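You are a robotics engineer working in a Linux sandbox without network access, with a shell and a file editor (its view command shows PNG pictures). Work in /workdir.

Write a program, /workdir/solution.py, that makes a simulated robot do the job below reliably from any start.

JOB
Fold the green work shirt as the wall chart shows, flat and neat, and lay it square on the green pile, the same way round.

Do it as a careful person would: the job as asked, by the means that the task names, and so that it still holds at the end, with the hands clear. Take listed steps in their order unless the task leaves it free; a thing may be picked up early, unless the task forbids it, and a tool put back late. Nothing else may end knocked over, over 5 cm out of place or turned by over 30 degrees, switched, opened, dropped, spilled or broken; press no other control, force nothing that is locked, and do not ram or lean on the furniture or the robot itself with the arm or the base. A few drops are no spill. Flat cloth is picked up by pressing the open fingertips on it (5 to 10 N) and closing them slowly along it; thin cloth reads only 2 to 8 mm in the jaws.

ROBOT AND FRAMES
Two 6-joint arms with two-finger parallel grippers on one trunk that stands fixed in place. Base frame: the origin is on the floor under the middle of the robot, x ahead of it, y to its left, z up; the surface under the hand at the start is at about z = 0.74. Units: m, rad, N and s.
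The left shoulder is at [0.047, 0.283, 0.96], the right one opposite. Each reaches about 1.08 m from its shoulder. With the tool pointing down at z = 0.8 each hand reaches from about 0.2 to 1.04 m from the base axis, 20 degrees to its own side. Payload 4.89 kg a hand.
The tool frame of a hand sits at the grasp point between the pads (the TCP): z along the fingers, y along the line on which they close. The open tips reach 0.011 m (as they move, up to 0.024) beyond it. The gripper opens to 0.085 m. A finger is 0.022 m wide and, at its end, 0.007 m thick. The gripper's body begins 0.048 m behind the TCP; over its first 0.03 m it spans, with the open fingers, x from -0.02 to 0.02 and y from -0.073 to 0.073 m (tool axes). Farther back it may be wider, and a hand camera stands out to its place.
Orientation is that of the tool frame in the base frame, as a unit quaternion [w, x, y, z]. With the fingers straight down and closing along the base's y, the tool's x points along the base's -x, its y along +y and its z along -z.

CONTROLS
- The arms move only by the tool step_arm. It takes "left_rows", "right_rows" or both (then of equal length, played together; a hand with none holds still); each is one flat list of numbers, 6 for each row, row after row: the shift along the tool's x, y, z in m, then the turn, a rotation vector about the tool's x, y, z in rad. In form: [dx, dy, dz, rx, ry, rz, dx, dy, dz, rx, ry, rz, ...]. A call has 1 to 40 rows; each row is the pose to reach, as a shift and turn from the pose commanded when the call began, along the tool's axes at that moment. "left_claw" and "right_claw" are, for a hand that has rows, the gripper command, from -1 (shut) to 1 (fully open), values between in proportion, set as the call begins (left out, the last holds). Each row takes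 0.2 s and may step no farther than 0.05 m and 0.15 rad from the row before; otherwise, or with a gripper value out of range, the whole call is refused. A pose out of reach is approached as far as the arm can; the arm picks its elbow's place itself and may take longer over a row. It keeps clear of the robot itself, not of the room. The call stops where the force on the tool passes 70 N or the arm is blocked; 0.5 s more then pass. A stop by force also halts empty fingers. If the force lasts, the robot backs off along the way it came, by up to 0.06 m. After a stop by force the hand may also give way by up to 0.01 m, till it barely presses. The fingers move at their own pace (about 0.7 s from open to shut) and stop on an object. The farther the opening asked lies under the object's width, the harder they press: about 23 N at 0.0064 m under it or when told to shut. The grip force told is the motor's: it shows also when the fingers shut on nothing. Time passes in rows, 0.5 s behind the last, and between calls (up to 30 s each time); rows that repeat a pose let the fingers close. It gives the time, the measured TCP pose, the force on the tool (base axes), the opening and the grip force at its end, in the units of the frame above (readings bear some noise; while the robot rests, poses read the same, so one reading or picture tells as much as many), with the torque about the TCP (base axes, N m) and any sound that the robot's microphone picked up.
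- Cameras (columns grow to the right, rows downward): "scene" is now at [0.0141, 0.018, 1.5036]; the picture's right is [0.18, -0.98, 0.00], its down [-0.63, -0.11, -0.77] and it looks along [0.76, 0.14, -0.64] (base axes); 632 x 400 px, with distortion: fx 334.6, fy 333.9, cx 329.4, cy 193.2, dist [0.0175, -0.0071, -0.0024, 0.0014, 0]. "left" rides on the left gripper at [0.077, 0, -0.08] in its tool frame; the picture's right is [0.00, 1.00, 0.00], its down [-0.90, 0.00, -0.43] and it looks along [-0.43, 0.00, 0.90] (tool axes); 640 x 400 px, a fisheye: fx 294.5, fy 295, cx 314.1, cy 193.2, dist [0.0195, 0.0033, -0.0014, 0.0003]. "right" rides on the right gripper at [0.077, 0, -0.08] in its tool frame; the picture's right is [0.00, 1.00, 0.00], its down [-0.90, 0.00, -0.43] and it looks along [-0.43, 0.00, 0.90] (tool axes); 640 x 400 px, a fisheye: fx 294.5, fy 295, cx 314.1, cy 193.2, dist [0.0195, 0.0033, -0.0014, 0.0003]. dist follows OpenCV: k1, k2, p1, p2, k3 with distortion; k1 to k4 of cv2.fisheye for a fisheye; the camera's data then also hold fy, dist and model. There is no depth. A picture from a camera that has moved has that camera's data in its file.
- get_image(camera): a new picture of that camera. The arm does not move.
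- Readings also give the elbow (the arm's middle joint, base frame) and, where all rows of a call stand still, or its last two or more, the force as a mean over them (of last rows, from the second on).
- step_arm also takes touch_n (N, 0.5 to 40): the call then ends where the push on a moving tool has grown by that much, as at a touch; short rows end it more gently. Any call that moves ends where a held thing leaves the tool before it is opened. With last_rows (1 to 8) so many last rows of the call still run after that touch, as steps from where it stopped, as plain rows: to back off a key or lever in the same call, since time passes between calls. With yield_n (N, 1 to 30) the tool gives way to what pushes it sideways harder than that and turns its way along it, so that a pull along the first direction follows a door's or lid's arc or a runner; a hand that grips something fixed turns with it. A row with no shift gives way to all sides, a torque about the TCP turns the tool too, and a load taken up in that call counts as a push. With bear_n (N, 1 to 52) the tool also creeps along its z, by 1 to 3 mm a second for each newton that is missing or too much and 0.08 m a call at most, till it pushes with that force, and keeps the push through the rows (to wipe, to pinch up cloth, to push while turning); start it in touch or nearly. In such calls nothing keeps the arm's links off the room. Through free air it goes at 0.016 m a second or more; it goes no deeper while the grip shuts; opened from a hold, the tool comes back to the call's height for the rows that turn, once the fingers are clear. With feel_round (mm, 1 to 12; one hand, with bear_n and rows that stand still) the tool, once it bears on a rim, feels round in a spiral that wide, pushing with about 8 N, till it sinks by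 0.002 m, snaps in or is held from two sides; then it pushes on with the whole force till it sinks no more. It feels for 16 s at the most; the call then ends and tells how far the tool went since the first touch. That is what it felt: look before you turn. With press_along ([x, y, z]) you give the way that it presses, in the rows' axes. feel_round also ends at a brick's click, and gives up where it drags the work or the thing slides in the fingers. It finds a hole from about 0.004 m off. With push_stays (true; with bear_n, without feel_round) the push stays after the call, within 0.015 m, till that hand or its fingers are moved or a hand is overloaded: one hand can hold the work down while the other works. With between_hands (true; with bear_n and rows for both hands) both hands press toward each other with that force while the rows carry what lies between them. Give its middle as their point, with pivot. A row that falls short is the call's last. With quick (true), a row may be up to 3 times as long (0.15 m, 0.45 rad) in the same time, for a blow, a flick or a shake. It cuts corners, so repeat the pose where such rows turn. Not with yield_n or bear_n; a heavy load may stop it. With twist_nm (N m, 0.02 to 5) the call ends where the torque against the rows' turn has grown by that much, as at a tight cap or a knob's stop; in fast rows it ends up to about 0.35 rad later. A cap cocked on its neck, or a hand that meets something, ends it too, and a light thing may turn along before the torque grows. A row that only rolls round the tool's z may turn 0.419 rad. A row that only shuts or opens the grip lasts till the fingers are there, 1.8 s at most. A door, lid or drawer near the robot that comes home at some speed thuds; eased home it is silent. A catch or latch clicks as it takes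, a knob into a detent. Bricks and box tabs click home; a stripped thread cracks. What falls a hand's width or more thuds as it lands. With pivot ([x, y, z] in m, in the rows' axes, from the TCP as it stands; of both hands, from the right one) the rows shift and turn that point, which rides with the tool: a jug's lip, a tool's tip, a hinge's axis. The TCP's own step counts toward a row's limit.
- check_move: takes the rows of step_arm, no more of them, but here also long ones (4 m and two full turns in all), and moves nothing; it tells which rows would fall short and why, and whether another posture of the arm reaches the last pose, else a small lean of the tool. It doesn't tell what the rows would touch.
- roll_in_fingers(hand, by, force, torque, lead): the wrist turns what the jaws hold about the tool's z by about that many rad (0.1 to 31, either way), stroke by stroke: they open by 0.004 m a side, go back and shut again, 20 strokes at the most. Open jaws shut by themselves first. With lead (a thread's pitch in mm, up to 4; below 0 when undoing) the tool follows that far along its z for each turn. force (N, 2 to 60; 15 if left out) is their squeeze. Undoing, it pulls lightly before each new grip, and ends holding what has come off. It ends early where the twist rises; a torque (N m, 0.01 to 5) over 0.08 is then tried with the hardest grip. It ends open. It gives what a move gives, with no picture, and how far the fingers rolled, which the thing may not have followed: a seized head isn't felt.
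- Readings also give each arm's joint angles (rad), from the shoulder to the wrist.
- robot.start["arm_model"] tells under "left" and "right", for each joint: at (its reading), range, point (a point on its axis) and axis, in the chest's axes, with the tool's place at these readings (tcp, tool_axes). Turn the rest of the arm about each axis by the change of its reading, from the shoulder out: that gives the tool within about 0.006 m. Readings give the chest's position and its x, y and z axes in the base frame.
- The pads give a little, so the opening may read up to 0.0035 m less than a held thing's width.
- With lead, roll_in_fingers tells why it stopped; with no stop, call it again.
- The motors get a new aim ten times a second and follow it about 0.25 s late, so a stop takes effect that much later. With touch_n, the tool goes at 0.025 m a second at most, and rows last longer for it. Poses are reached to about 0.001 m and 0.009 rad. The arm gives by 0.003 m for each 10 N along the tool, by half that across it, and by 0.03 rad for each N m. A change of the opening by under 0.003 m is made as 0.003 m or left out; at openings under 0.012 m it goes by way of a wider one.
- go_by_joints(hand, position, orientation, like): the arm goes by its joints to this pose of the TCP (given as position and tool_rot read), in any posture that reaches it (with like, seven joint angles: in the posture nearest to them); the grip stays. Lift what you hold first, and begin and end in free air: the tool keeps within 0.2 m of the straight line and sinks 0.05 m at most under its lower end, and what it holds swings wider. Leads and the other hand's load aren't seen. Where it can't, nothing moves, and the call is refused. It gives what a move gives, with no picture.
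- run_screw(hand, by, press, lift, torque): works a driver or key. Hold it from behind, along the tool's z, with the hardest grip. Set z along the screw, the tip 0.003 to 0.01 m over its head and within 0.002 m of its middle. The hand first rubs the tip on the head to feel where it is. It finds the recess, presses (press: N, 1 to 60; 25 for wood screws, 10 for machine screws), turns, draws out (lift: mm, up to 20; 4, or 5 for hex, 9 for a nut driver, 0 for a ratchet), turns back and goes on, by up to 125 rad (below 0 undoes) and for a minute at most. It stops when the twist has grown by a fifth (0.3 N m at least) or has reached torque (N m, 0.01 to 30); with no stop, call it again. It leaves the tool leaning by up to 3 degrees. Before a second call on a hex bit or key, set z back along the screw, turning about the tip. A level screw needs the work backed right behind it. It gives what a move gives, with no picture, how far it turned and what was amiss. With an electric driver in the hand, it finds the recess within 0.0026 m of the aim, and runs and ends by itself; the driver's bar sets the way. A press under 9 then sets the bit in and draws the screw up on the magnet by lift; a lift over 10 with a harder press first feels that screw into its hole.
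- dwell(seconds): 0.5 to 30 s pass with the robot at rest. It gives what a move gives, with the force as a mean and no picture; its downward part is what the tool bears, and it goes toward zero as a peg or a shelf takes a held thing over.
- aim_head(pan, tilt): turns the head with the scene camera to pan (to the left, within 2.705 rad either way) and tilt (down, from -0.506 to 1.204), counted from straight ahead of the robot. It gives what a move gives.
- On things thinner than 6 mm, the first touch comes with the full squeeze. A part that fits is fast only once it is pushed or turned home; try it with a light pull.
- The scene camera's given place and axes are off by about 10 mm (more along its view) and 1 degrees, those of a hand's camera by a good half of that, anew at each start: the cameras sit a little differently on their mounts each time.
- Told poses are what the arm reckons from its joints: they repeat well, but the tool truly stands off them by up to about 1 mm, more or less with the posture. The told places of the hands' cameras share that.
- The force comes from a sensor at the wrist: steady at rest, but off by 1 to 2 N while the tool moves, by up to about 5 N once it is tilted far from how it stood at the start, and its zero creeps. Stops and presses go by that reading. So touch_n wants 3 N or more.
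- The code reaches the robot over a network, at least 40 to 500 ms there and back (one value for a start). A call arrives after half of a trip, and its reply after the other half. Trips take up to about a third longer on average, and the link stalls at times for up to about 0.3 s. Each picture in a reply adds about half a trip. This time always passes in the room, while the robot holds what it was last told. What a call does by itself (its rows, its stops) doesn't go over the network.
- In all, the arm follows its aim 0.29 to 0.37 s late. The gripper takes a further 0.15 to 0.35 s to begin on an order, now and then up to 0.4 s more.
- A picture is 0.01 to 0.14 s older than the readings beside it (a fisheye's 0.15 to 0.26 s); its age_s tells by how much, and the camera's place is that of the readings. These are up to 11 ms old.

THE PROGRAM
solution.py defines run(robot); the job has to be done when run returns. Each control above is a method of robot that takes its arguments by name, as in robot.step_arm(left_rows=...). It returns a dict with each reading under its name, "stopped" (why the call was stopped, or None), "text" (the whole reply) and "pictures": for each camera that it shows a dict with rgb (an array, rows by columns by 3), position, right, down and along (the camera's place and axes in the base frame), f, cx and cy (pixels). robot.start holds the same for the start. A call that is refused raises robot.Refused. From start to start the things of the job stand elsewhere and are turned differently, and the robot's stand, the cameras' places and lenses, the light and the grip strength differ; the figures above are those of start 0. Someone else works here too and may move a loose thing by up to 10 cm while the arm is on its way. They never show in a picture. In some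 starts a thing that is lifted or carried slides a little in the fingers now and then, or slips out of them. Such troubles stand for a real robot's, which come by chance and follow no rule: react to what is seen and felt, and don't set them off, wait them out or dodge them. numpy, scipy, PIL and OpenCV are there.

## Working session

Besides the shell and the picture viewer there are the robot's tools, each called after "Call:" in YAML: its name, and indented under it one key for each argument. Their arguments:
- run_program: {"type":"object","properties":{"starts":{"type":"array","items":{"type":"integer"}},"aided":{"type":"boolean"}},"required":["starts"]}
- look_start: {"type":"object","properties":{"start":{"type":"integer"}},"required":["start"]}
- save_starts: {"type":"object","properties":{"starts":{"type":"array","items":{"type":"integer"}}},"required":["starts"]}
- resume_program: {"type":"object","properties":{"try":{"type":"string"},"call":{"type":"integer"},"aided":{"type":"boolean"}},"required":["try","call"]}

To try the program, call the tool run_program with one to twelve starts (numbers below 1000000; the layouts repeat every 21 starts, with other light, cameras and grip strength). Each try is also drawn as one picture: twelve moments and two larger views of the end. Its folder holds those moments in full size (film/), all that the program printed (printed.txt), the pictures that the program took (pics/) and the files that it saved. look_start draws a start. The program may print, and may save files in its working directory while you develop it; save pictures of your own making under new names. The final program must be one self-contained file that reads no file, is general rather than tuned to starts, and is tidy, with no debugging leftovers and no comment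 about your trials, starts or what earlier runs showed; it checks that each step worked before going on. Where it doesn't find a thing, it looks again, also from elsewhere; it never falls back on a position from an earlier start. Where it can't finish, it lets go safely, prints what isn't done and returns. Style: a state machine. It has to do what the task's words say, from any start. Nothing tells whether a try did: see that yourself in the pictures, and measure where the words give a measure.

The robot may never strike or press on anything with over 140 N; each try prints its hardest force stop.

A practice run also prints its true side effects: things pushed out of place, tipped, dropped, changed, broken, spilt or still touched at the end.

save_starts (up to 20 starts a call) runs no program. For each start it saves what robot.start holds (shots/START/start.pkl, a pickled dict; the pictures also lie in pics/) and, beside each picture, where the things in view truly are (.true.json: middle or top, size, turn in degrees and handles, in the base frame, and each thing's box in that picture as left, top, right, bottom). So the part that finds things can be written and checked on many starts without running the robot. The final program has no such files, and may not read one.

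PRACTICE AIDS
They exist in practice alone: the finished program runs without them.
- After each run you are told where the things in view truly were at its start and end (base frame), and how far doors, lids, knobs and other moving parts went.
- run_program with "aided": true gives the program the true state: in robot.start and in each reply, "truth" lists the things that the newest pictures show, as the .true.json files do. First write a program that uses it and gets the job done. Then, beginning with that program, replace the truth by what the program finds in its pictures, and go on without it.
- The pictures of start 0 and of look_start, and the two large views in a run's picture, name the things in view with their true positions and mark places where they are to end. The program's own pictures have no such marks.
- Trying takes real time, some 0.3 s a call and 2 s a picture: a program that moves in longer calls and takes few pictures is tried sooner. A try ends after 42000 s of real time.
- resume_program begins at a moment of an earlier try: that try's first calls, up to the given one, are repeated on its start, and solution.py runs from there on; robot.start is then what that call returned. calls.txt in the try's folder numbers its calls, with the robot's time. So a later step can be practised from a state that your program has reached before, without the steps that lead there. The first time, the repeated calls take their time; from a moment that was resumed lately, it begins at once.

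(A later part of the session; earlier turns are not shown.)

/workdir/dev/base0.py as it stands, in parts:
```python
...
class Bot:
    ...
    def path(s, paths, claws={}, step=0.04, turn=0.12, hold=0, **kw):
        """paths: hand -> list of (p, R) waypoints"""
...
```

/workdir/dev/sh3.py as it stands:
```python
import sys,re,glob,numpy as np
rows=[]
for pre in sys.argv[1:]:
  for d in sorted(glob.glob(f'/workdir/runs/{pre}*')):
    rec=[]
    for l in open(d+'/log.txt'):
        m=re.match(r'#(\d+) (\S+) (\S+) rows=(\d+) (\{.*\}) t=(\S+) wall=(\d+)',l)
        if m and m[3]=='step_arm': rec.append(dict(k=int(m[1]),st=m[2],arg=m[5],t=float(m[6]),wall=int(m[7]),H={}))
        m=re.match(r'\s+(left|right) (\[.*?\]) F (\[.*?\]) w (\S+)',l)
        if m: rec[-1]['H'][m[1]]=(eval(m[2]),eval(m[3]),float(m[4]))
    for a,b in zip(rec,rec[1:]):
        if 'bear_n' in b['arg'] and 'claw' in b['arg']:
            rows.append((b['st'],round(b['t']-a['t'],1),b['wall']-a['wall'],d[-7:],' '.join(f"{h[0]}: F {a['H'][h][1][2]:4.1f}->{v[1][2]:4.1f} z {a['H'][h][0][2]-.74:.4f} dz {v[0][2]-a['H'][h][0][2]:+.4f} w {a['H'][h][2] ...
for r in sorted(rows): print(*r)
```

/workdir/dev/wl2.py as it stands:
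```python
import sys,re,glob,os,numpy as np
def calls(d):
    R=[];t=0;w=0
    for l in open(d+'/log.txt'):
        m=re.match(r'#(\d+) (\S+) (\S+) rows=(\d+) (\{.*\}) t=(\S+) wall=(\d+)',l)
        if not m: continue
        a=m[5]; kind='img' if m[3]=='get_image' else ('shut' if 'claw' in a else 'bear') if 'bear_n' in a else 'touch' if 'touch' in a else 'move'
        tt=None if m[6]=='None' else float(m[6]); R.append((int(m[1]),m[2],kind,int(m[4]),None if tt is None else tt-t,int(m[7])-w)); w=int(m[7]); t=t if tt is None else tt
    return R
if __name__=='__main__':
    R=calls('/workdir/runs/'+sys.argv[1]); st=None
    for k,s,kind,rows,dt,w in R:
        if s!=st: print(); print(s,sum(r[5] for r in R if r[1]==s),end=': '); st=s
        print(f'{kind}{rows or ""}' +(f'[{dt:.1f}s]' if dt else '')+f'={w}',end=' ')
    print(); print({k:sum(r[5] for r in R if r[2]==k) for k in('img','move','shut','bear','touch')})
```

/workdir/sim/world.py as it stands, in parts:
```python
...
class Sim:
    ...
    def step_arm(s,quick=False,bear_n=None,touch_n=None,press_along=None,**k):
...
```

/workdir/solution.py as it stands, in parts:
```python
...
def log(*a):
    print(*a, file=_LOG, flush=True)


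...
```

```bash
cd /workdir/dev; python sh3.py 018 019 2>&1 | cut -c1-200 | tail -150
```

```text
fold_hem_up 3.2 202 start49 l: F  5.6-> 6.5 z 0.0243 dz +0.0048 w 0.055->0.0081 | r: F  5.2-> 6.0 z 0.0241 dz +0.0045 w 0.056->0.0063 |
fold_hem_up 3.4 217 start61 l: F  5.3-> 7.2 z 0.0240 dz +0.0043 w 0.056->0.0040 | r: F  5.7-> 6.5 z 0.0237 dz +0.0043 w 0.056->0.0044 |
fold_hem_up 3.4 243 start59 l: F  5.5-> 5.6 z 0.0245 dz +0.0046 w 0.055->0.0052 | r: F  6.0-> 6.9 z 0.0236 dz +0.0044 w 0.055->0.0049 |
fold_hem_up 3.8 382 start63 l: F  5.3-> 6.0 z 0.0244 dz +0.0040 w 0.055->0.0048 | r: F  5.6-> 7.3 z 0.0239 dz +0.0044 w 0.056->0.0048 |
fold_hem_up 5.7 392 start58 l: F  5.1-> 6.0 z 0.0234 dz +0.0045 w 0.056->0.0044 | r: F  5.8-> 6.6 z 0.0234 dz +0.0046 w 0.056->0.0073 |
fold_hem_up 5.7 413 start48 l: F  4.7-> 6.3 z 0.0237 dz +0.0044 w 0.056->0.0049 | r: F  5.6-> 6.5 z 0.0245 dz +0.0047 w 0.056->0.0061 |
fold_hem_up 5.7 413 start62 l: F  5.0-> 6.7 z 0.0249 dz +0.0040 w 0.055->0.0048 | r: F  7.9-> 6.6 z 0.0261 dz +0.0043 w 0.056->0.0065 |
fold_hem_up 5.7 433 start46 l: F  5.9-> 6.5 z 0.0237 dz +0.0049 w 0.056->0.0060 | r: F  5.9-> 8.0 z 0.0232 dz +0.0044 w 0.056->0.0064 |
fold_hem_up 5.8 481 start65 l: F  4.6-> 7.7 z 0.0242 dz +0.0043 w 0.056->0.0060 | r: F  6.2-> 6.9 z 0.0245 dz +0.0040 w 0.056->0.0056 |
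fold_hem_up 5.9 349 start54 l: F  5.2-> 5.5 z 0.0235 dz +0.0042 w 0.056->0.0059 | r: F  6.5-> 6.6 z 0.0249 dz +0.0045 w 0.056->0.0053 |
fold_hem_up 6.1 545 start78 l: F  5.3-> 6.4 z 0.0238 dz +0.0046 w 0.055->0.0068 | r: F  5.8-> 6.4 z 0.0235 dz +0.0043 w 0.055->0.0054 |
fold_hem_up 6.1 554 start66 l: F  5.1-> 6.2 z 0.0236 dz +0.0046 w 0.055->0.0044 | r: F  5.6-> 6.4 z 0.0233 dz +0.0047 w 0.056->0.0064 |
fold_second_side 3.1 307 start78 l: F  7.1-> 5.7 z 0.0243 dz +0.0025 w 0.045->0.0041 | r: F  5.6-> 5.9 z 0.0237 dz +0.0023 w 0.045->0.0027 |
fold_second_side 3.3 305 start66 l: F  6.4-> 6.7 z 0.0239 dz +0.0028 w 0.045->0.0040 | r: F  6.4-> 6.4 z 0.0238 dz +0.0023 w 0.046->0.0032 |
fold_second_side 3.6 300 start63 l: F  6.1-> 6.6 z 0.0238 dz +0.0026 w 0.045->0.0037 | r: F  5.0-> 7.4 z 0.0240 dz +0.0024 w 0.045->0.0031 |
fold_second_side 3.7 306 start72 l: F  8.3-> 8.1 z 0.0261 dz +0.0019 w 0.045->0.0031 | r: F  5.9-> 5.9 z 0.0250 dz +0.0032 w 0.046->0.0040 |
fold_second_side 5.6 379 start59 l: F  6.8-> 6.8 z 0.0240 dz +0.0026 w 0.045->0.0036 | r: F  5.4-> 5.4 z 0.0238 dz +0.0023 w 0.045->0.0040 |
fold_second_side 5.7 340 start58 l: F  5.5-> 6.5 z 0.0233 dz +0.0026 w 0.046->0.0039 | r: F  5.8-> 6.2 z 0.0241 dz +0.0021 w 0.045->0.0039 |
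fold_second_side 5.7 384 start62 l: F  5.3-> 6.0 z 0.0248 dz +0.0022 w 0.046->0.0041 | r: F  5.9-> 6.6 z 0.0243 dz +0.0025 w 0.046->0.0041 |
fold_second_side 5.7 403 start46 l: F  7.3-> 5.0 z 0.0237 dz +0.0028 w 0.046->0.0064 | r: F  5.7-> 7.9 z 0.0236 dz +0.0025 w 0.046->0.0032 |
fold_second_side 5.7 460 start65 l: F  5.5-> 6.0 z 0.0238 dz +0.0026 w 0.045->0.0064 | r: F  6.4-> 7.1 z 0.0239 dz +0.0025 w 0.046->0.0041 |
fold_second_side 5.7 477 start64 l: F  6.5-> 6.1 z 0.0239 dz +0.0025 w 0.046->0.0050 | r: F  6.7-> 7.1 z 0.0239 dz +0.0025 w 0.046->0.0043 |
fold_second_side 5.8 380 start48 l: F  6.3-> 6.0 z 0.0237 dz +0.0028 w 0.046->0.0046 | r: F  6.0-> 6.1 z 0.0243 dz +0.0025 w 0.045->0.0042 |
fold_second_side 5.8 392 start49 l: F  6.6-> 6.1 z 0.0241 dz +0.0027 w 0.045->0.0045 | r: F  5.9-> 6.1 z 0.0246 dz +0.0024 w 0.045->0.0039 |
fold_second_side 5.8 398 start61 l: F  6.2-> 7.8 z 0.0234 dz +0.0026 w 0.046->0.0059 | r: F  5.6-> 6.4 z 0.0250 dz +0.0025 w 0.045->0.0059 |
fold_second_side 5.8 490 start68 l: F  7.1-> 6.2 z 0.0232 dz +0.0026 w 0.046->0.0053 | r: F  7.1-> 6.5 z 0.0238 dz +0.0023 w 0.045->0.0032 |
fold_second_side 5.9 397 start54 l: F  6.6-> 7.1 z 0.0236 dz +0.0025 w 0.045->0.0053 | r: F  6.1-> 6.4 z 0.0239 dz +0.0023 w 0.045->0.0033 |
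make_room 1.6 110 start48 l: F  4.7-> 7.4 z 0.0297 dz +0.0017 w 0.045->0.0053 | r: F  5.7-> 8.8 z 0.0305 dz +0.0039 w 0.045->0.0076 |
make_room 1.7 95 start49 l: F  4.9-> 7.6 z 0.0306 dz +0.0017 w 0.045->0.0057 | r: F  5.9-> 8.6 z 0.0315 dz +0.0030 w 0.046->0.0060 |
make_room 1.7 130 start46 l: F  5.0-> 7.3 z 0.0302 dz +0.0013 w 0.046->0.0056 | r: F  6.1-> 6.5 z 0.0298 dz +0.0033 w 0.045->0.0020 |
make_room 1.9 150 start66 l: F  5.0-> 9.2 z 0.0303 dz +0.0030 w 0.046->0.0060 | r: F  4.9-> 7.3 z 0.0298 dz +0.0027 w 0.046->0.0056 |
make_room 2.1 172 start62 l: F  5.5->10.6 z 0.0307 dz +0.0044 w 0.045->0.0054 | r: F  5.1-> 7.6 z 0.0304 dz +0.0023 w 0.046->0.0054 |
make_room 2.2 150 start78 l: F  5.3-> 8.6 z 0.0303 dz +0.0036 w 0.046->0.0048 | r: F  4.6-> 6.7 z 0.0307 dz +0.0019 w 0.046->0.0041 |
make_room 2.4 242 start63 l: F  4.7-> 5.8 z 0.0301 dz +0.0025 w 0.045->0.0065 | r: F  5.4-> 7.4 z 0.0306 dz +0.0031 w 0.045->0.0031 |
make_room 2.5 130 start58 l: F  4.4-> 5.7 z 0.0298 dz +0.0020 w 0.045->0.0031 | r: F  4.8-> 6.3 z 0.0314 dz +0.0019 w 0.045->0.0075 |
make_room 2.6 221 start63 l: F  4.4-> 6.1 z 0.0306 dz +0.0022 w 0.045->0.0061 | r: F  4.0-> 6.5 z 0.0312 dz +0.0006 w 0.046->0.0031 |
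smooth_first_side 1.5 138 start65 l: F  7.8-> 8.0 z 0.0261 dz +0.0024 w 0.046->0.0041 |
smooth_first_side 1.6 76 start59 l: F  7.9-> 8.1 z 0.0266 dz +0.0020 w 0.045->0.0036 |
smooth_first_side 1.8 87 start62 l: F  9.4-> 7.3 z 0.0266 dz +0.0029 w 0.046->0.0041 |
smooth_first_side 1.8 95 start61 l: F 10.7-> 7.7 z 0.0274 dz +0.0034 w 0.046->0.0044 |
smooth_first_side 1.8 149 start64 l: F  8.6-> 8.4 z 0.0268 dz +0.0025 w 0.045->0.0040 |
smooth_first_side 1.9 93 start48 l: F  7.5-> 9.6 z 0.0263 dz +0.0025 w 0.045->0.0042 |
smooth_first_side 2.0 165 start63 l: F  7.0-> 7.7 z 0.0264 dz +0.0022 w 0.045->0.0041 |
smooth_first_side 2.1 100 start46 l: F  7.6-> 6.2 z 0.0262 dz +0.0022 w 0.046->0.0044 |
smooth_first_side 2.1 162 start72 l: F  7.6-> 5.1 z 0.0266 dz +0.0020 w 0.046->0.0043 |
smooth_first_side 2.3 142 start54 l: F  8.8-> 6.7 z 0.0268 dz +0.0017 w 0.045->0.0035 |
smooth_first_side 2.5 205 start68 l: F  8.4-> 5.9 z 0.0261 dz +0.0017 w 0.045->0.0040 |
smooth_first_side 2.8 176 start49 l: F  8.3-> 9.0 z 0.0264 dz +0.0025 w 0.046->0.0048 |
smooth_first_side 3.2 271 start78 l: F 10.2-> 5.6 z 0.0272 dz +0.0029 w 0.046->0.0037 |
smooth_first_side 3.4 278 start66 l: F  9.3-> 5.9 z 0.0262 dz +0.0027 w 0.046->0.0036 |
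smooth_first_side 5.9 292 start58 l: F  9.9-> 6.3 z 0.0264 dz +0.0025 w 0.046->0.0073 |
take_heap 1.5 179 start65 l: F  7.9-> 6.5 z 0.0246 dz +0.0016 w 0.037->0.0043 | r: F  4.5-> 7.0 z 0.0333 dz +0.0011 w 0.036->0.0060 |
take_heap 1.5 220 start51 l: F  6.6-> 7.7 z 0.0252 dz +0.0009 w 0.036->0.0036 | r: F  4.8-> 7.7 z 0.0333 dz +0.0012 w 0.036->0.0077 |
take_heap 1.8 275 start54 l: F  7.3-> 7.6 z 0.0240 dz +0.0013 w 0.036->0.0035 | r: F  5.9-> 7.0 z 0.0339 dz +0.0015 w 0.036->0.0055 |
take_heap 1.9 296 start46 l: F  6.7-> 4.9 z 0.0247 dz +0.0014 w 0.036->0.0036 | r: F  4.9-> 7.3 z 0.0336 dz +0.0000 w 0.036->0.0056 |
take_heap 1.9 300 start62 l: F  5.0-> 8.1 z 0.0256 dz +0.0013 w 0.036->0.0041 | r: F  5.9-> 6.9 z 0.0338 dz +0.0016 w 0.036->0.0071 |
take_heap 2.1 245 start64 l: F  7.7-> 7.0 z 0.0244 dz +0.0012 w 0.037->0.0036 | r: F  4.8-> 6.3 z 0.0339 dz -0.0002 w 0.036->0.0050 |
take_heap 2.2 289 start66 l: F  7.1-> 6.3 z 0.0245 dz +0.0012 w 0.036->0.0036 | r: F  4.8-> 6.5 z 0.0342 dz -0.0001 w 0.036->0.0056 |
take_heap 2.2 324 start48 l: F  5.5-> 5.0 z 0.0251 dz +0.0010 w 0.036->0.0034 | r: F  5.3-> 6.6 z 0.0351 dz +0.0019 w 0.036->0.0072 |
take_heap 2.6 302 start72 l: F  8.5-> 8.5 z 0.0257 dz +0.0011 w 0.037->0.0031 | r: F  4.5-> 8.0 z 0.0333 dz +0.0009 w 0.036->0.0087 |
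take_heap 2.6 371 start50 l: F  6.0-> 7.1 z 0.0245 dz +0.0011 w 0.036->0.0036 | r: F  6.3-> 6.7 z 0.0331 dz +0.0016 w 0.036->0.0052 |
take_heap 2.7 351 start68 l: F  6.7-> 4.7 z 0.0240 dz +0.0016 w 0.036->0.0036 | r: F  4.4-> 8.3 z 0.0335 dz +0.0012 w 0.036->0.0084 |
take_heap 2.8 317 start63 l: F  6.0-> 6.7 z 0.0249 dz +0.0013 w 0.036->0.0041 | r: F  4.1-> 5.7 z 0.0324 dz +0.0003 w 0.036->0.0051 |
take_heap 2.8 375 start49 l: F  8.0-> 7.0 z 0.0241 dz +0.0018 w 0.036->0.0039 | r: F  4.8-> 6.4 z 0.0347 dz +0.0008 w 0.036->0.0072 |
take_heap 2.9 409 start59 l: F  6.1-> 7.1 z 0.0250 dz +0.0012 w 0.036->0.0036 | r: F  4.4-> 5.9 z 0.0320 dz -0.0003 w 0.036->0.0059 |
take_heap 3.2 399 start78 l: F  8.6-> 6.4 z 0.0245 dz +0.0015 w 0.037->0.0037 | r: F  4.0-> 6.9 z 0.0343 dz +0.0009 w 0.036->0.0071 |
take_heap 3.2 473 start57 l: F  5.4-> 5.8 z 0.0251 dz +0.0015 w 0.036->0.0041 | r: F  5.7-> 6.5 z 0.0338 dz +0.0001 w 0.036->0.0071 |
take_heap 3.2 514 start61 l: F  8.1-> 5.3 z 0.0241 dz +0.0016 w 0.037->0.0035 | r: F  4.3-> 6.9 z 0.0342 dz +0.0009 w 0.036->0.0077 |
take_heap 3.3 501 start58 l: F  8.1-> 6.7 z 0.0238 dz +0.0016 w 0.037->0.0036 | r: F  4.0-> 6.0 z 0.0340 dz +0.0017 w 0.036->0.0083 |
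take_second_corner 2.3 306 start62 r: F  4.9-> 5.4 z 0.0245 dz +0.0023 w 0.045->0.0024 |
take_second_corner 2.4 286 start48 r: F  5.4-> 6.7 z 0.0239 dz +0.0024 w 0.046->0.0027 |
take_second_corner 2.5 302 start61 r: F  6.6-> 6.9 z 0.0239 dz +0.0026 w 0.045->0.0029 |
take_second_corner 2.5 309 start46 r: F  7.1-> 7.7 z 0.0236 dz +0.0023 w 0.046->0.0024 |
take_second_corner 2.5 325 start58 r: F  4.4-> 6.4 z 0.0249 dz +0.0024 w 0.045->0.0044 |
take_second_corner 2.6 218 start65 r: F  5.6-> 7.7 z 0.0235 dz +0.0024 w 0.046->0.0028 |
take_second_corner 2.7 319 start54 r: F  5.4-> 7.5 z 0.0241 dz +0.0021 w 0.045->0.0029 |
take_second_corner 2.9 344 start59 r: F  6.9-> 6.7 z 0.0237 dz +0.0026 w 0.045->0.0023 |
take_second_corner 3.5 142 start66 r: F  7.1-> 7.5 z 0.0236 dz +0.0027 w 0.046->0.0024 |
take_second_corner 5.7 302 start72 r: F  4.5-> 6.9 z 0.0242 dz +0.0019 w 0.045->0.0040 |
take_second_corner 5.7 434 start64 r: F  4.2-> 6.9 z 0.0243 dz +0.0022 w 0.045->0.0047 |
take_second_corner 5.8 260 start68 r: F  5.4-> 5.8 z 0.0239 dz +0.0025 w 0.045->0.0048 |
take_second_corner 5.8 369 start63 r: F  6.7-> 6.5 z 0.0238 dz +0.0028 w 0.045->0.0027 |
take_second_corner 5.9 539 start49 r: F  4.6-> 7.5 z 0.0244 dz +0.0023 w 0.046->0.0036 |
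take_second_corner 6.2 293 start78 r: F  7.4-> 7.1 z 0.0236 dz +0.0025 w 0.046->0.0031 |
take_shoulder 2.2 103 start59 r: F  7.0-> 7.0 z 0.0247 dz +0.0025 w 0.045->0.0036 |
take_shoulder 2.5 174 start62 r: F  5.5-> 6.0 z 0.0250 dz +0.0023 w 0.045->0.0044 |
take_shoulder 2.6 107 start48 r: F  5.7-> 6.7 z 0.0246 dz +0.0025 w 0.045->0.0042 |
take_shoulder 2.7 116 start65 r: F  5.9-> 6.1 z 0.0236 dz +0.0025 w 0.046->0.0043 |
take_shoulder 2.7 231 start61 r: F  7.1-> 6.8 z 0.0240 dz +0.0026 w 0.046->0.0048 |
take_shoulder 2.8 180 start49 r: F  6.3-> 5.9 z 0.0262 dz +0.0023 w 0.045->0.0045 |
take_shoulder 2.9 139 start58 r: F  5.7-> 6.6 z 0.0244 dz +0.0026 w 0.045->0.0039 |
take_shoulder 2.9 147 start46 r: F  6.2-> 6.2 z 0.0245 dz +0.0024 w 0.045->0.0036 |
take_shoulder 3.2 241 start54 r: F  6.0-> 6.5 z 0.0238 dz +0.0026 w 0.045->0.0040 |
take_shoulder 3.3 274 start78 r: F  6.2-> 6.1 z 0.0248 dz +0.0024 w 0.046->0.0037 |
take_shoulder 3.5 264 start66 r: F  6.0-> 6.4 z 0.0244 dz +0.0025 w 0.045->0.0036 |
take_shoulder 5.7 188 start72 r: F  6.4-> 6.4 z 0.0237 dz +0.0028 w 0.045->0.0043 |
take_shoulder 5.7 245 start64 r: F  5.8-> 6.0 z 0.0239 dz +0.0025 w 0.045->0.0058 |
take_shoulder 5.8 237 start63 r: F  6.3-> 6.9 z 0.0246 dz +0.0025 w 0.046->0.0061 |
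take_shoulder 5.8 306 start68 r: F  4.1-> 6.5 z 0.0254 dz +0.0023 w 0.044->0.0043 |
turn_over 2.7 253 start59 l: F  4.7-> 8.8 z 0.0234 dz +0.0108 w 0.062->0.0095 | r: F  4.8-> 9.0 z 0.0239 dz +0.0091 w 0.063->0.0079 |
turn_over 3.1 234 start63 l: F  5.4-> 9.1 z 0.0166 dz +0.0138 w 0.086->0.0082 | r: F  6.5-> 9.2 z 0.0159 dz +0.0160 w 0.085->0.0085 |
turn_over 3.2 269 start61 l: F  5.6->10.1 z 0.0228 dz +0.0107 w 0.063->0.0092 | r: F  6.7-> 7.4 z 0.0229 dz +0.0075 w 0.062->0.0079 |
turn_over 3.3 178 start46 l: F  5.5-> 8.4 z 0.0230 dz +0.0070 w 0.062->0.0072 | r: F  5.8-> 7.6 z 0.0225 dz +0.0086 w 0.062->0.0080 |
turn_over 3.6 203 start48 l: F  5.1-> 7.6 z 0.0232 dz +0.0077 w 0.062->0.0065 | r: F  7.6-> 6.6 z 0.0227 dz +0.0077 w 0.063->0.0084 |
turn_over 3.6 214 start49 l: F  4.3-> 6.8 z 0.0227 dz +0.0080 w 0.066->0.0075 | r: F  5.4-> 7.7 z 0.0224 dz +0.0096 w 0.066->0.0087 |
turn_over 3.7 215 start54 l: F  5.3-> 6.9 z 0.0241 dz +0.0069 w 0.062->0.0059 | r: F  4.2-> 9.4 z 0.0231 dz +0.0087 w 0.062->0.0084 |
turn_over 4.2 271 start62 l: F  7.5-> 6.7 z 0.0227 dz +0.0102 w 0.063->0.0082 | r: F  7.9-> 7.1 z 0.0224 dz +0.0079 w 0.063->0.0085 |
turn_over 4.2 299 start58 l: F  6.4-> 6.8 z 0.0226 dz +0.0099 w 0.063->0.0073 | r: F  6.4-> 9.4 z 0.0233 dz +0.0094 w 0.063->0.0099 |
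turn_over 4.2 375 start78 l: F  5.7-> 6.3 z 0.0169 dz +0.0151 w 0.086->0.0085 | r: F  6.5-> 9.4 z 0.0161 dz +0.0151 w 0.086->0.0085 |
turn_over 4.2 396 start66 l: F  6.6->10.4 z 0.0167 dz +0.0172 w 0.086->0.0116 | r: F  6.7->10.1 z 0.0158 dz +0.0161 w 0.086->0.0120 |
```

```bash
cd /workdir/dev; ls ../runs | sed 's/_.*//' | uniq -c | tr '\n' ' '; cat > sh4.py <<'E'
import sys,re,glob,os,collections,numpy as np
D=collections.defaultdict(list)
for d in sorted(glob.glob('/workdir/runs/0*')):
    if not os.path.exists(d+'/log.txt'): continue
    t=0;prev={}
    for l in open(d+'/log.txt'):
        m=re.match(r'#(\d+) (\S+) (\S+) rows=(\d+) (\{.*\}) t=(\S+)',l)
        if not m or m[6]=='None': continue
        tt=float(m[6])
        try: a=eval(m[5])
        except Exception: continue
        newshut=[h for h in('left','right') if a.get(h+'_claw')==-1 and prev.get(h)!=-1]
        if m[3]=='step_arm':
            if newshut: D[(os.path.basename(d)[:3],int(m[4]),a.get('bear_n'))].append(round(tt-t,1))
            for h in('left','right'):
                if h+'_claw' in a: prev[h]=a[h+'_claw']
        t=tt
for k,v in sorted(D.items(),key=str): print(k,len(v),np.percentile(v,[0,25,50,75,100]).round(1))
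E
python sh4.py; ls ../runs/001*; ls ../runs/002*
```

```text
      1 003       3 004      12 005      12 006      12 007       6 008       1 009       1 010       1 011       1 012       1 013       1 014       1 015       1 016      12 017      12 018       8 019 ('006', 1, 6.5) 71 [1.5 2.  2.6 3.6 6.1]
('007', 1, 6.5) 86 [1.8 2.7 3.4 5.8 6.2]
('008', 1, 6.5) 39 [1.8 2.4 3.  5.8 6.2]
('010', 1, 6.5) 3 [1.8 1.8 1.8 2.  2.3]
('011', 1, 6.5) 2 [1.8 2.8 3.8 4.7 5.7]
('012', 1, 6.5) 3 [1.7 2.  2.3 4.  5.8]
('013', 1, 6.5) 2 [1.7 1.8 2.  2.1 2.2]
('014', 1, 6.5) 2 [1.8 2.1 2.4 2.6 2.9]
('015', 1, 6.5) 2 [1.8 2.5 3.2 3.8 4.5]
('016', 1, 6.5) 2 [1.8 2.  2.1 2.2 2.4]
('017', 1, 6.5) 81 [1.6 2.1 2.9 5.7 6.3]
('018', 1, 6.5) 64 [1.5 2.3 2.9 4.2 5.9]
('019', 1, 6.5) 46 [1.5 2.6 3.4 5.7 6.2]ls: cannot access '../runs/001*': No such file or directory
ls: cannot access '../runs/002*': No such file or directory
```

```bash
cd /workdir/runs; for d in 018_* 019_*; do echo "$d: $(tail -n 2 $d/printed.txt | tr '\n' '|' | cut -c1-150)"; grep '^#' $d/log.txt | tail -n 1 | cut -c1-200; done; sed -n 1,30p 019_start66/calls.txt | cut -c1-200
```

```text
018_start45: 
#12 take_heap step_arm rows=3 {'bear_n': 6.5} t=17.8 wall=426 stopped=None
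018_start46: The shirt lies folded on the pile.|
#113 check get_image rows=0 {'camera': 'right'} t=None wall=10595 stopped=None
018_start48: The shirt lies folded on the pile.|
#145 return_pile get_image rows=0 {'camera': 'right'} t=None wall=11076 stopped=None
018_start49: The shirt lies folded on the pile.|
#112 check get_image rows=0 {'camera': 'right'} t=None wall=11085 stopped=None
018_start50: 
#20 take_second_corner step_arm rows=7 {'quick': True, 'right_claw': 0.0588235294117645} t=38.2 wall=2761 stopped=None
018_start51: 
#21 take_second_corner step_arm rows=3 {'bear_n': 6.5} t=36.0 wall=2630 stopped=None
018_start54: The shirt lies folded on the pile.|
#119 return_pile get_image rows=0 {'camera': 'right'} t=None wall=11529 stopped=None
018_start57: 
#21 take_second_corner step_arm rows=3 {'bear_n': 6.5} t=38.2 wall=2770 stopped=None
018_start58: The shirt lies folded on the pile.|
#127 return_pile get_image rows=0 {'camera': 'right'} t=None wall=11638 stopped=None
018_start59: The shirt lies folded on the pile.|
#103 check get_image rows=0 {'camera': 'right'} t=None wall=9695 stopped=None
018_start61: The shirt lies folded on the pile.|
#120 return_pile get_image rows=0 {'camera': 'right'} t=None wall=10316 stopped=None
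018_start62: The shirt lies folded on the pile.|
#128 return_pile get_image rows=0 {'camera': 'right'} t=None wall=10960 stopped=None
019_start63: The shirt lies folded on the pile.|
#147 return_pile get_image rows=0 {'camera': 'right'} t=None wall=13440 stopped=None
019_start64: 
#65 fold_hem_up step_arm rows=3 {'bear_n': 6.5} t=121.0 wall=6970 stopped=None
019_start65: 
#82 turn_over step_arm rows=9 {'quick': True, 'left_claw': 0.8516532419855833, 'right_claw': 0.8516532419855833} t=144.9 wall=7997 stopped=None
019_start66: The shirt lies folded on the pile.|
#138 return_pile get_image rows=0 {'camera': 'right'} t=None wall=14343 stopped=None
019_start68: 
#66 fold_hem_up step_arm rows=3 {'bear_n': 6.5} t=131.9 wall=8067 stopped=None
019_start71: 
#12 take_heap step_arm rows=3 {'bear_n': 6.5} t=13.6 wall=291 stopped=None
019_start72: 
#68 fold_hem_up step_arm rows=3 {'bear_n': 6.5} t=124.7 wall=6952 stopped=None
019_start78: The shirt lies folded on the pile.|
#138 return_pile get_image rows=0 {'camera': 'right'} t=None wall=14593 stopped=None
1 1.9 s step_arm
2 2.4 s get_image
3 3.1 s get_image
4 6.3 s step_arm
5 6.7 s get_image
6 7.5 s get_image
7 10.7 s aim_head
8 12.6 s step_arm
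9 13.1 s get_image
10 13.8 s get_image
11 16.7 s step_arm
12 18.4 s step_arm
13 20.6 s step_arm
14 24.4 s step_arm
15 28.2 s step_arm
16 30.0 s step_arm
17 34.7 s step_arm
18 39.1 s step_arm
19 39.5 s get_image
20 42.4 s step_arm
21 44.0 s step_arm
22 47.5 s step_arm
23 51.9 s step_arm
24 52.3 s get_image
25 54.8 s step_arm
26 55.3 s get_image
27 58.0 s step_arm
28 58.5 s get_image
29 63.7 s step_arm
30 64.2 s get_image
```

```bash
cd /workdir; cp solution.py dev/solution_019.py; cp -r src dev/src_019; cat > solution.py <<'E'
import numpy as np
def run(robot):
    s=dict(robot.start); last=[0.0]
    def call(tag,rows,**k):
        r=robot.step_arm(right_rows=np.array(rows,float).ravel().tolist(),**k); s.update(r)
        print(f"{tag:34s} dt {r['time']-last[0]:.2f} z {r['right_position'][2]:.4f} F {r['right_wrist_force'][2]:5.1f} w {r['right_gripper_width']:.4f} {r['stopped']}"); last[0]=r['time']
    def to(p,n,**k):
        d=(np.array(p)-s['right_position'])*[-1,1,-1]
        call('move',[np.r_[d*i/n,0,0,0] for i in range(1,n+1)],**k)
    Z=np.zeros(6)
    def down(w):
        to((.68,-.424,.84),4,right_claw=w/.0425-1)
        to((.68,-.424,.779+.023-.013*(w/.085)**2+.001),3)
        call('bear3',[Z]*3,bear_n=6.5); call('bear3',[Z]*3,bear_n=6.5)
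    to((.68,-.424,.9),8)
    call('still1',[Z]); call('still1',[Z]); call('still3',[Z]*3)
    def X(n,e): return [[e*(i%2==0),0,0,0,0,0] for i in range(n)]
    def R(n,e): return [[0,0,0,0,0,e*(i%2==0)] for i in range(n)]
    for w in (.045,.085):
        print('--- opening',w)
        down(w); call('bear shut still1',[Z],bear_n=6.5,right_claw=-1)
        down(w); call('bear shut still6',[Z]*6,bear_n=6.5,right_claw=-1)
        for e in (.0002,.001,.003):
            down(w); call(f'bear shut moving1 {e}',X(1,e),bear_n=6.5,right_claw=-1); call('  then',[Z]*4,bear_n=6.5)
        down(w); call('bear shut moving6 .001',X(6,.001),bear_n=6.5,right_claw=-1)
        down(w); call('bear shut roll1 .01',R(1,.01),bear_n=6.5,right_claw=-1); call('  then',[Z]*4,bear_n=6.5)
    print('--- plain')
    down(.045); call('plain still1',[Z],right_claw=-1)
    down(.045); call('plain moving1 .0003',[[0,0,-.0003,0,0,0]],right_claw=-1); call('  then',[Z]*2)
    down(.045); call('plain rise5',[[0,0,-.0025*k,0,0,0] for k in (.2,.6,1,1,1)],right_claw=-1)
    to((.68,-.424,.9),4,right_claw=1)
E
```

```text
(no output)
```

Call:
run_program:
  starts: [0]
  aided: true

```text
start 0: the program ran to its end; ended at 195 s after 99 calls; force stops 0; side effects: none; picture: runs/020_start0/film.png
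truly, at the start (base frame, m): green work shirt middle [0.707, 0.034, 0.781], its own corners (two of the hem, then the upper outer ends) [[0.564, 0.043, 0.742], [0.702, 0.052, 0.741], [0.642, -0.062, 0.743], [0.62, 0.093, 0.741]], the middle of its top edge [0.844, 0.06, 0.749], 13% lying open; brass bushing middle [0.48, 0.455, 0.75], turned -90.0 degrees; red clamp middle [0.6, 0.455, 0.749], turned -90.0 degrees; black pulley middle [0.535, 0.525, 0.749], turned -90.0 degrees; bracket middle [0.42, 0.525, 0.749], turned -90.0 degrees; nylon wheel middle [0.66, 0.525, 0.75], turned -90.0 degrees; folded green shirt middle [0.68, -0.424, 0.769], turned -95.0 degrees
truly, at the end (base frame, m): green work shirt middle [0.707, 0.034, 0.781], its own corners (two of the hem, then the upper outer ends) [[0.564, 0.043, 0.742], [0.702, 0.052, 0.741], [0.642, -0.062, 0.743], [0.62, 0.093, 0.741]], the middle of its top edge [0.844, 0.06, 0.749], 13% lying open; folded green shirt middle [0.683, -0.437, 0.769], turned -95.0 degrees; folded green shirt middle [0.698, -0.427, 0.749], turned -98.0 degrees; brass bushing middle [0.48, 0.455, 0.75], turned -90.0 degrees; red clamp middle [0.6, 0.455, 0.749], turned -90.0 degrees; black pulley middle [0.535, 0.525, 0.749], turned -90.0 degrees; bracket middle [0.42, 0.525, 0.749], turned -90.0 degrees; nylon wheel middle [0.66, 0.525, 0.75], turned -90.0 degrees
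 F   0.1 w 0.0848 None
bear3                              dt 1.70 z 0.7873 F   3.8 w 0.0852 None
bear3                              dt 1.80 z 0.7868 F   5.9 w 0.0856 None
bear shut moving1 0.003            dt 3.20 z 0.7988 F  11.3 w 0.0212 None
  then                             dt 2.00 z 0.7994 F   8.3 w 0.0000 None
move                               dt 2.00 z 0.8368 F  -0.3 w 0.0848 None
move                               dt 1.70 z 0.7903 F  -0.1 w 0.0848 None
bear3                              dt 1.80 z 0.7872 F   4.0 w 0.0852 None
bear3                              dt 1.70 z 0.7867 F   6.0 w 0.0852 None
bear shut moving6 .001             dt 3.00 z 0.7988 F  18.9 w 0.0000 None
move                               dt 2.00 z 0.8325 F  -0.1 w 0.0852 None
move                               dt 1.70 z 0.7901 F  -0.1 w 0.0852 None
bear3                              dt 1.80 z 0.7871 F   6.0 w 0.0852 None
bear3                              dt 1.70 z 0.7871 F   6.0 w 0.0852 None
bear shut roll1 .01                dt 2.00 z 0.7947 F  27.2 w 0.0552 None
  then                             dt 1.90 z 0.8000 F   3.9 w 0.0000 stopped in row 4 (right hand): the held thing left the tool; the commanded pose is now the measured one
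--- plain
move                               dt 2.00 z 0.8393 F  -0.5 w 0.0448 None
move                               dt 1.70 z 0.7998 F   2.2 w 0.0448 None
bear3                              dt 1.80 z 0.7984 F   4.5 w 0.0452 None
bear3                              dt 1.70 z 0.7979 F   6.3 w 0.0452 None
plain still1                       dt 2.20 z 0.7995 F   9.2 w 0.0000 None
move                               dt 1.90 z 0.8364 F  -0.5 w 0.0448 None
move                               dt 1.80 z 0.7994 F   0.8 w 0.0448 None
bear3                              dt 1.80 z 0.7984 F   3.8 w 0.0452 None
bear3                              dt 1.70 z 0.7978 F   5.9 w 0.0452 None
plain moving1 .0003                dt 2.40 z 0.7993 F   8.6 w 0.0000 None
  then                             dt 1.50 z 0.7993 F   8.5 w 0.0000 None
move                               dt 2.00 z 0.8367 F  -0.1 w 0.0448 None
move                               dt 1.70 z 0.7998 F   0.6 w 0.0448 None
bear3                              dt 1.80 z 0.7982 F   4.2 w 0.0452 None
bear3                              dt 1.80 z 0.7977 F   6.2 w 0.0452 None
plain rise5                        dt 3.10 z 0.7998 F   5.7 w 0.0000 None
move                               dt 2.60 z 0.8983 F  -0.4 w 0.0852 None
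```

```bash
cd /workdir; grep -v '^move\|^bear3' runs/020_start0/printed.txt; head -8 runs/020_start0/printed.txt
```

```text
still1                             dt 1.40 z 0.8998 F  -0.1 w 0.0852 None
still1                             dt 1.40 z 0.8998 F  -0.4 w 0.0852 None
still3                             dt 1.80 z 0.8998 F  -0.1 w 0.0852 None
--- opening 0.045
bear shut still1                   dt 2.40 z 0.7999 F   6.7 w 0.0000 None
bear shut still6                   dt 3.20 z 0.7999 F   6.9 w 0.0000 None
bear shut moving1 0.0002           dt 2.50 z 0.7996 F   7.2 w 0.0000 None
  then                             dt 2.00 z 0.7998 F   6.1 w 0.0000 None
bear shut moving1 0.001            dt 2.00 z 0.7993 F  10.4 w 0.0000 None
  then                             dt 1.90 z 0.7996 F   7.9 w 0.0000 None
bear shut moving1 0.003            dt 2.00 z 0.7992 F  10.8 w 0.0000 None
  then                             dt 1.90 z 0.7999 F   6.4 w 0.0000 None
bear shut moving6 .001             dt 2.40 z 0.7997 F   7.2 w 0.0000 None
bear shut roll1 .01                dt 2.00 z 0.7992 F  11.0 w 0.0000 None
  then                             dt 2.00 z 0.7997 F   7.1 w 0.0000 None
--- opening 0.085
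bear shut still1                   dt 3.10 z 0.8002 F   4.3 w 0.0000 stopped in row 1 (right hand): the held thing left the tool; the commanded pose is now the measured one
bear shut still6                   dt 2.80 z 0.7999 F   4.4 w 0.0000 stopped in row 1 (right hand): the held thing left the tool; the commanded pose is now the measured one
bear shut moving1 0.0002           dt 2.80 z 0.8009 F   6.2 w 0.0000 stopped in row 1 (right hand): the held thing left the tool; the commanded pose is now the measured one
  then                             dt 2.00 z 0.7999 F   5.7 w 0.0000 None
bear shut moving1 0.001            dt 2.00 z 0.7983 F  44.3 w 0.0268 None
  then                             dt 1.90 z 0.7996 F   7.7 w 0.0000 None
bear shut moving1 0.003            dt 3.20 z 0.7988 F  11.3 w 0.0212 None
  then                             dt 2.00 z 0.7994 F   8.3 w 0.0000 None
bear shut moving6 .001             dt 3.00 z 0.7988 F  18.9 w 0.0000 None
bear shut roll1 .01                dt 2.00 z 0.7947 F  27.2 w 0.0552 None
  then                             dt 1.90 z 0.8000 F   3.9 w 0.0000 stopped in row 4 (right hand): the held thing left the tool; the commanded pose is now the measured one
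--- plain
plain still1                       dt 2.20 z 0.7995 F   9.2 w 0.0000 None
plain moving1 .0003                dt 2.40 z 0.7993 F   8.6 w 0.0000 None
  then                             dt 1.50 z 0.7993 F   8.5 w 0.0000 None
plain rise5                        dt 3.10 z 0.7998 F   5.7 w 0.0000 None
move                               dt 2.50 z 0.9000 F  -0.4 w 0.0852 None
still1                             dt 1.40 z 0.8998 F  -0.1 w 0.0852 None
still1                             dt 1.40 z 0.8998 F  -0.4 w 0.0852 None
still3                             dt 1.80 z 0.8998 F  -0.1 w 0.0852 None
--- opening 0.045
move                               dt 1.90 z 0.8397 F   0.0 w 0.0452 None
move                               dt 1.80 z 0.7999 F   1.7 w 0.0452 None
bear3                              dt 1.70 z 0.7983 F   4.1 w 0.0452 None
```

```bash
cd /workdir/dev; cat > wl3.py <<'E'
import sys,glob,os,collections,numpy as np
from wl2 import calls
D=collections.defaultdict(list)
for pre in sys.argv[1:]:
  for d in sorted(glob.glob(f'/workdir/runs/{pre}*')):
    cnt=collections.Counter(); 
    for k,s,kind,rows,dt,w in calls(d):
        if kind=='img': continue
        cnt[s,kind]+=1
        D[s,kind,cnt[s,kind]].append((rows,dt,w,k))
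for k,v in sorted(D.items(),key=lambda kv:np.median([x[3] for x in kv[1]])):
    v=np.array(v,float)
    if v[:,2].max()>150: print(f'{k[0]:20s}{k[1]:6s}{k[2]} n={len(v):2d} rows {v[:,0].min():.0f}-{v[:,0].max():.0f} dt {v[:,1].min():.1f}-{v[:,1].max():.1f} wall med {np.median(v[:,2]):.0f} max {v[:,2].max():.0f} rate max {(v[:,2]/v[:,1]).max():.0f}')
E
python wl3.py 018 019; python hm.py 019_start63,019_start66,019_start78 "dict(cols=4,z=1.4)"
```

```text
take_heap           move  2 n=20 rows 7-10 dt 2.5-4.1 wall med 104 max 168 rate max 63
take_heap           bear  1 n=20 rows 3-3 dt 1.2-2.5 wall med 184 max 314 rate max 155
take_heap           shut  1 n=18 rows 1-1 dt 1.5-3.3 wall med 320 max 514 rate max 161
lay_half_folded     move  1 n=18 rows 10-13 dt 2.9-4.4 wall med 381 max 480 rate max 124
lay_half_folded     touch 1 n=18 rows 5-5 dt 2.7-3.8 wall med 286 max 336 rate max 103
lay_half_folded     move  2 n=18 rows 18-21 dt 4.3-5.2 wall med 410 max 514 rate max 99
take_second_corner  move  1 n=18 rows 13-13 dt 3.9-4.4 wall med 394 max 477 rate max 119
take_second_corner  move  2 n=18 rows 7-7 dt 2.3-3.3 wall med 232 max 310 rate max 116
take_second_corner  bear  1 n=12 rows 3-3 dt 1.2-1.8 wall med 158 max 181 rate max 139
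take_second_corner  shut  1 n=15 rows 1-1 dt 2.3-6.2 wall med 306 max 539 rate max 133
hang_by_hem         move  1 n=15 rows 14-16 dt 3.5-4.4 wall med 254 max 419 rate max 107
hang_by_hem         move  2 n=15 rows 3-6 dt 1.6-3.2 wall med 92 max 168 rate max 62
hang_by_hem         move  3 n=15 rows 19-19 dt 4.6-5.7 wall med 219 max 303 rate max 64
take_shoulder       move  1 n=15 rows 13-13 dt 4.0-5.1 wall med 208 max 267 rate max 62
take_shoulder       move  2 n=15 rows 7-7 dt 2.3-3.3 wall med 100 max 205 rate max 82
take_shoulder       bear  1 n=12 rows 3-3 dt 1.2-1.7 wall med 59 max 151 rate max 101
take_shoulder       shut  1 n=15 rows 1-1 dt 2.2-5.8 wall med 188 max 306 rate max 86
lay_face_down       move  1 n=15 rows 15-17 dt 3.7-4.4 wall med 295 max 370 rate max 92
lay_face_down       touch 1 n=15 rows 5-5 dt 3.4-5.0 wall med 234 max 325 rate max 77
lay_face_down       move  2 n=15 rows 4-6 dt 1.5-2.8 wall med 118 max 191 rate max 83
lay_face_down       move  3 n=15 rows 21-21 dt 5.1-7.1 wall med 303 max 463 rate max 78
smooth_first_side   move  1 n=15 rows 11-11 dt 3.6-4.7 wall med 187 max 318 rate max 85
smooth_first_side   move  2 n=15 rows 7-7 dt 2.4-4.8 wall med 121 max 213 rate max 74
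smooth_first_side   shut  1 n=15 rows 1-1 dt 1.5-5.9 wall med 143 max 286 rate max 87
smooth_first_side   move  3 n=15 rows 17-17 dt 4.1-5.3 wall med 310 max 426 rate max 84
fold_second_side    move  1 n=15 rows 19-19 dt 5.2-6.5 wall med 155 max 212 rate max 39
fold_second_side    bear  1 n=15 rows 3-3 dt 1.3-1.7 wall med 82 max 192 rate max 113
fold_second_side    shut  1 n=15 rows 1-1 dt 3.1-5.9 wall med 384 max 490 rate max 99
fold_second_side    move  3 n=15 rows 11-14 dt 3.1-3.7 wall med 236 max 396 rate max 113
fold_hem_up         move  1 n=15 rows 11-11 dt 3.7-5.2 wall med 158 max 337 rate max 70
fold_hem_up         bear  1 n=14 rows 3-3 dt 1.2-2.3 wall med 96 max 187 rate max 113
fold_hem_up         shut  1 n=12 rows 1-1 dt 3.2-6.1 wall med 402 max 554 rate max 101
fold_hem_up         move  3 n=12 rows 18-22 dt 4.5-5.4 wall med 309 max 504 rate max 110
measure_packet      move  1 n=12 rows 14-16 dt 4.2-5.7 wall med 200 max 389 rate max 81
make_room           shut  1 n= 8 rows 1-1 dt 1.6-2.5 wall med 140 max 242 rate max 101
make_room           move  2 n= 8 rows 3-4 dt 1.4-2.2 wall med 128 max 176 rate max 104
measure_packet      move  2 n=11 rows 11-16 dt 2.9-5.7 wall med 109 max 218 rate max 40
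make_room           shut  2 n= 1 rows 1-1 dt 2.6-2.6 wall med 221 max 221 rate max 85
make_room           move  4 n= 1 rows 3-3 dt 1.4-1.4 wall med 152 max 152 rate max 109
measure_packet      move  3 n= 6 rows 11-16 dt 2.9-4.9 wall med 10 max 195 rate max 40
turn_over           shut  1 n=11 rows 1-1 dt 2.7-4.2 wall med 253 max 396 rate max 94
turn_over           bear  1 n= 8 rows 3-3 dt 1.3-1.7 wall med 78 max 153 rate max 90
turn_over           move  2 n=11 rows 22-27 dt 5.1-6.4 wall med 339 max 539 rate max 92
turn_over           move  3 n=11 rows 14-14 dt 3.6-4.8 wall med 292 max 401 rate max 95
draw_collar         move  1 n=11 rows 14-14 dt 4.3-5.4 wall med 235 max 268 rate max 62
draw_collar         bear  1 n=11 rows 3-6 dt 1.3-2.7 wall med 119 max 236 rate max 96
smooth_chest        move  1 n=11 rows 6-11 dt 2.2-3.6 wall med 129 max 162 rate max 59
smooth_chest        move  2 n=11 rows 4-5 dt 1.6-2.3 wall med 131 max 196 rate max 94
smooth_chest        move  3 n=11 rows 3-3 dt 1.3-2.6 wall med 100 max 200 rate max 119
smooth_chest        move  4 n=11 rows 3-11 dt 1.3-4.2 wall med 125 max 151 rate max 101
smooth_chest        bear  4 n=11 rows 1-1 dt 0.9-1.3 wall med 77 max 170 rate max 142
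check               move  1 n=11 rows 13-14 dt 3.3-3.7 wall med 102 max 256 rate max 73
return_pile         move  3 n= 8 rows 7-13 dt 2.1-3.7 wall med 149 max 232 rate max 68
019_start63 [135, 137, 139] top 0.033 mean z 0.012 pct 5/50/95/99 [0.011 0.022 0.029 0.03 ] conf 0.6
019_start66 [126, 128, 130] top 0.03 mean z 0.011 pct 5/50/95/99 [0.013 0.02  0.028 0.03 ] conf 0.57
019_start78 [126, 128, 130] top 0.031 mean z 0.011 pct 5/50/95/99 [0.011 0.02  0.028 0.033] conf 0.58
```

View /workdir/pics/a.png

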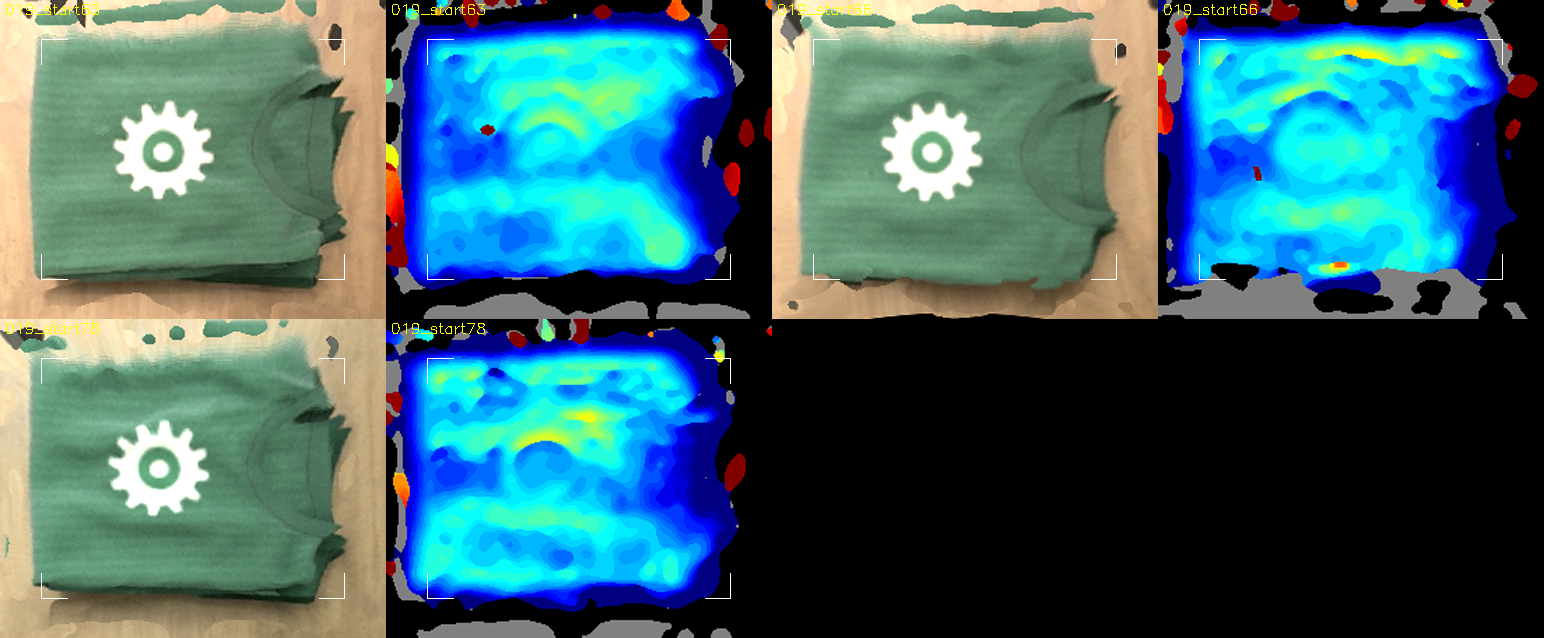

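```bash
cd /workdir/dev; cat hm.py | head -70; grep -h "T {'name': 'green work" ../runs/019_start66/log.txt | tail -n 1; ls ../runs/019_start66/ ../runs/019_start66/film
```

```text
"""hm.py run,run : height map over the pile's top (true z .779) from the scan views."""
from fin import *
from scipy.ndimage import median_filter
def scans(run):
    L=open(f'/workdir/runs/{run}/log.txt').read().split('\n')
    ns=[int(L[i+1].split()[0][1:]) for i,l in enumerate(L[:-1]) if l.strip()=='scan' and L[i+1].startswith('#')]
    return [ns[i:i+3] for i in range(0,len(ns)-2,3)]
def heights(R,ns,k=600,hx=.23,hy=.19):
    box=R.room.pile; px,py=int(2*hy*k),int(2*hx*k); b,a=np.meshgrid((px/2-np.arange(px))/k,(np.arange(py)-py/2)/k,indexing='ij')
    g=(box.middle+a[...,None]*box.along+b[...,None]*box.across).astype('f4'); V=[R.view(n) for n in ns]
    G=[np.log(v.picture['rgb'].astype('f4').mean(2)+5) for v in V]; hs=np.arange(-.004,.125,.0015); S=[]
    B=lambda x,s:cv2.GaussianBlur(x,(0,0),s)
    for h in hs:
        I=[v.sample(q,g,h) for v,q in zip(V,G)]; I=[B(i,.7)-B(i,3) for i in I]; I=[i/np.sqrt(B(i*i,2.5)+2e-5) for i in I]
        S.append(B(I[0]*I[1]+I[1]*I[2]+I[0]*I[2],4.5)/3)
    S=np.array(S); best=S.argmax(0); H=median_filter(hs[best],7); conf=S.max(0)
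    col=np.zeros((px,py,3),'u1'); v=V[1]; u,w=v.pixels(np.dstack([g,(TABLE+H).astype('f4')]))
    col=np.clip(cv2.remap(v.picture['rgb'],u,w,cv2.INTER_CUBIC)*(185/np.exp(v.wood[2])),0,255).astype('u1')[...,::-1]
    return a,b,H-.039,conf,np.ascontiguousarray(col)
if __name__=='__main__':
    o=dict(cols=4,z=1.6); o.update(eval(sys.argv[2]) if len(sys.argv)>2 else {}); ims=[]
    for run in sys.argv[1].split(','):
        if not scans(run): continue
        R=Light(run)
        for ns in scans(run):
            a,b,H,conf,col=heights(R,ns); m=(abs(a+.01)<.14)&(abs(b)<.12)&(conf>.25)
            print(run,ns,'top',round(R.T[ns[0]]['top_z']-.779,3),'mean z',round(R.T[ns[0]]['centre'][2]-.779,3),'pct 5/50/95/99',np.percentile(H[m],[5,50,95,99]).round(3),'conf',round(float(np.median(conf)),2))
            c=cv2.applyColorMap(np.clip(H/.06*255,0,255).astype('u1'),cv2.COLORMAP_JET); c[conf<.2]=128; c[H<-.02]=0
            for im in(col,c):
                im=cv2.resize(im,None,fx=o['z'],fy=o['z'],interpolation=cv2.INTER_CUBIC); k=600*o['z']; p=lambda x,y:(int(im.shape[1]/2+x*k),int(im.shape[0]/2-y*k))
                for x in(-1,1):
                    for y in(-1,1): cv2.line(im,p(x*.18,y*.143),p(x*.15,y*.143),(255,255,255),1); cv2.line(im,p(x*.18,y*.143),p(x*.18,y*.113),(255,255,255),1)
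                cv2.putText(im,run,(4,14),0,.5,(0,255,255),1); ims.append(im)
    sheet(ims,o['cols'])
     T {'name': 'green work shirt', 'centre': [0.553, -0.398, 0.79], 'corners': [[0.374, -0.512, 0.789], [0.691, -0.564, 0.791], [0.746, -0.285, 0.797], [0.43, -0.235, 0.799]], 'top_z': 0.81, 'own_corners': [[0.718, -0.368, 0.783], [0.665, -0.488, 0.789], [0.598, -0.383, 0.785], [0.57, -0.441, 0.792]], 'lies_open': 0.29, 'neck': [0.739, -0.42, 0.781]}
../runs/019_start66/:
calls.txt
film
film.png
log.txt
pics
printed.txt
solution.py
states.txt

../runs/019_start66/film:
00_0s.png
01_24s.png
02_55s.png
03_72s.png
04_89s.png
05_102s.png
06_121s.png
07_152s.png
08_174s.png
09_213s.png
10_244s.png
11_289s.png
```

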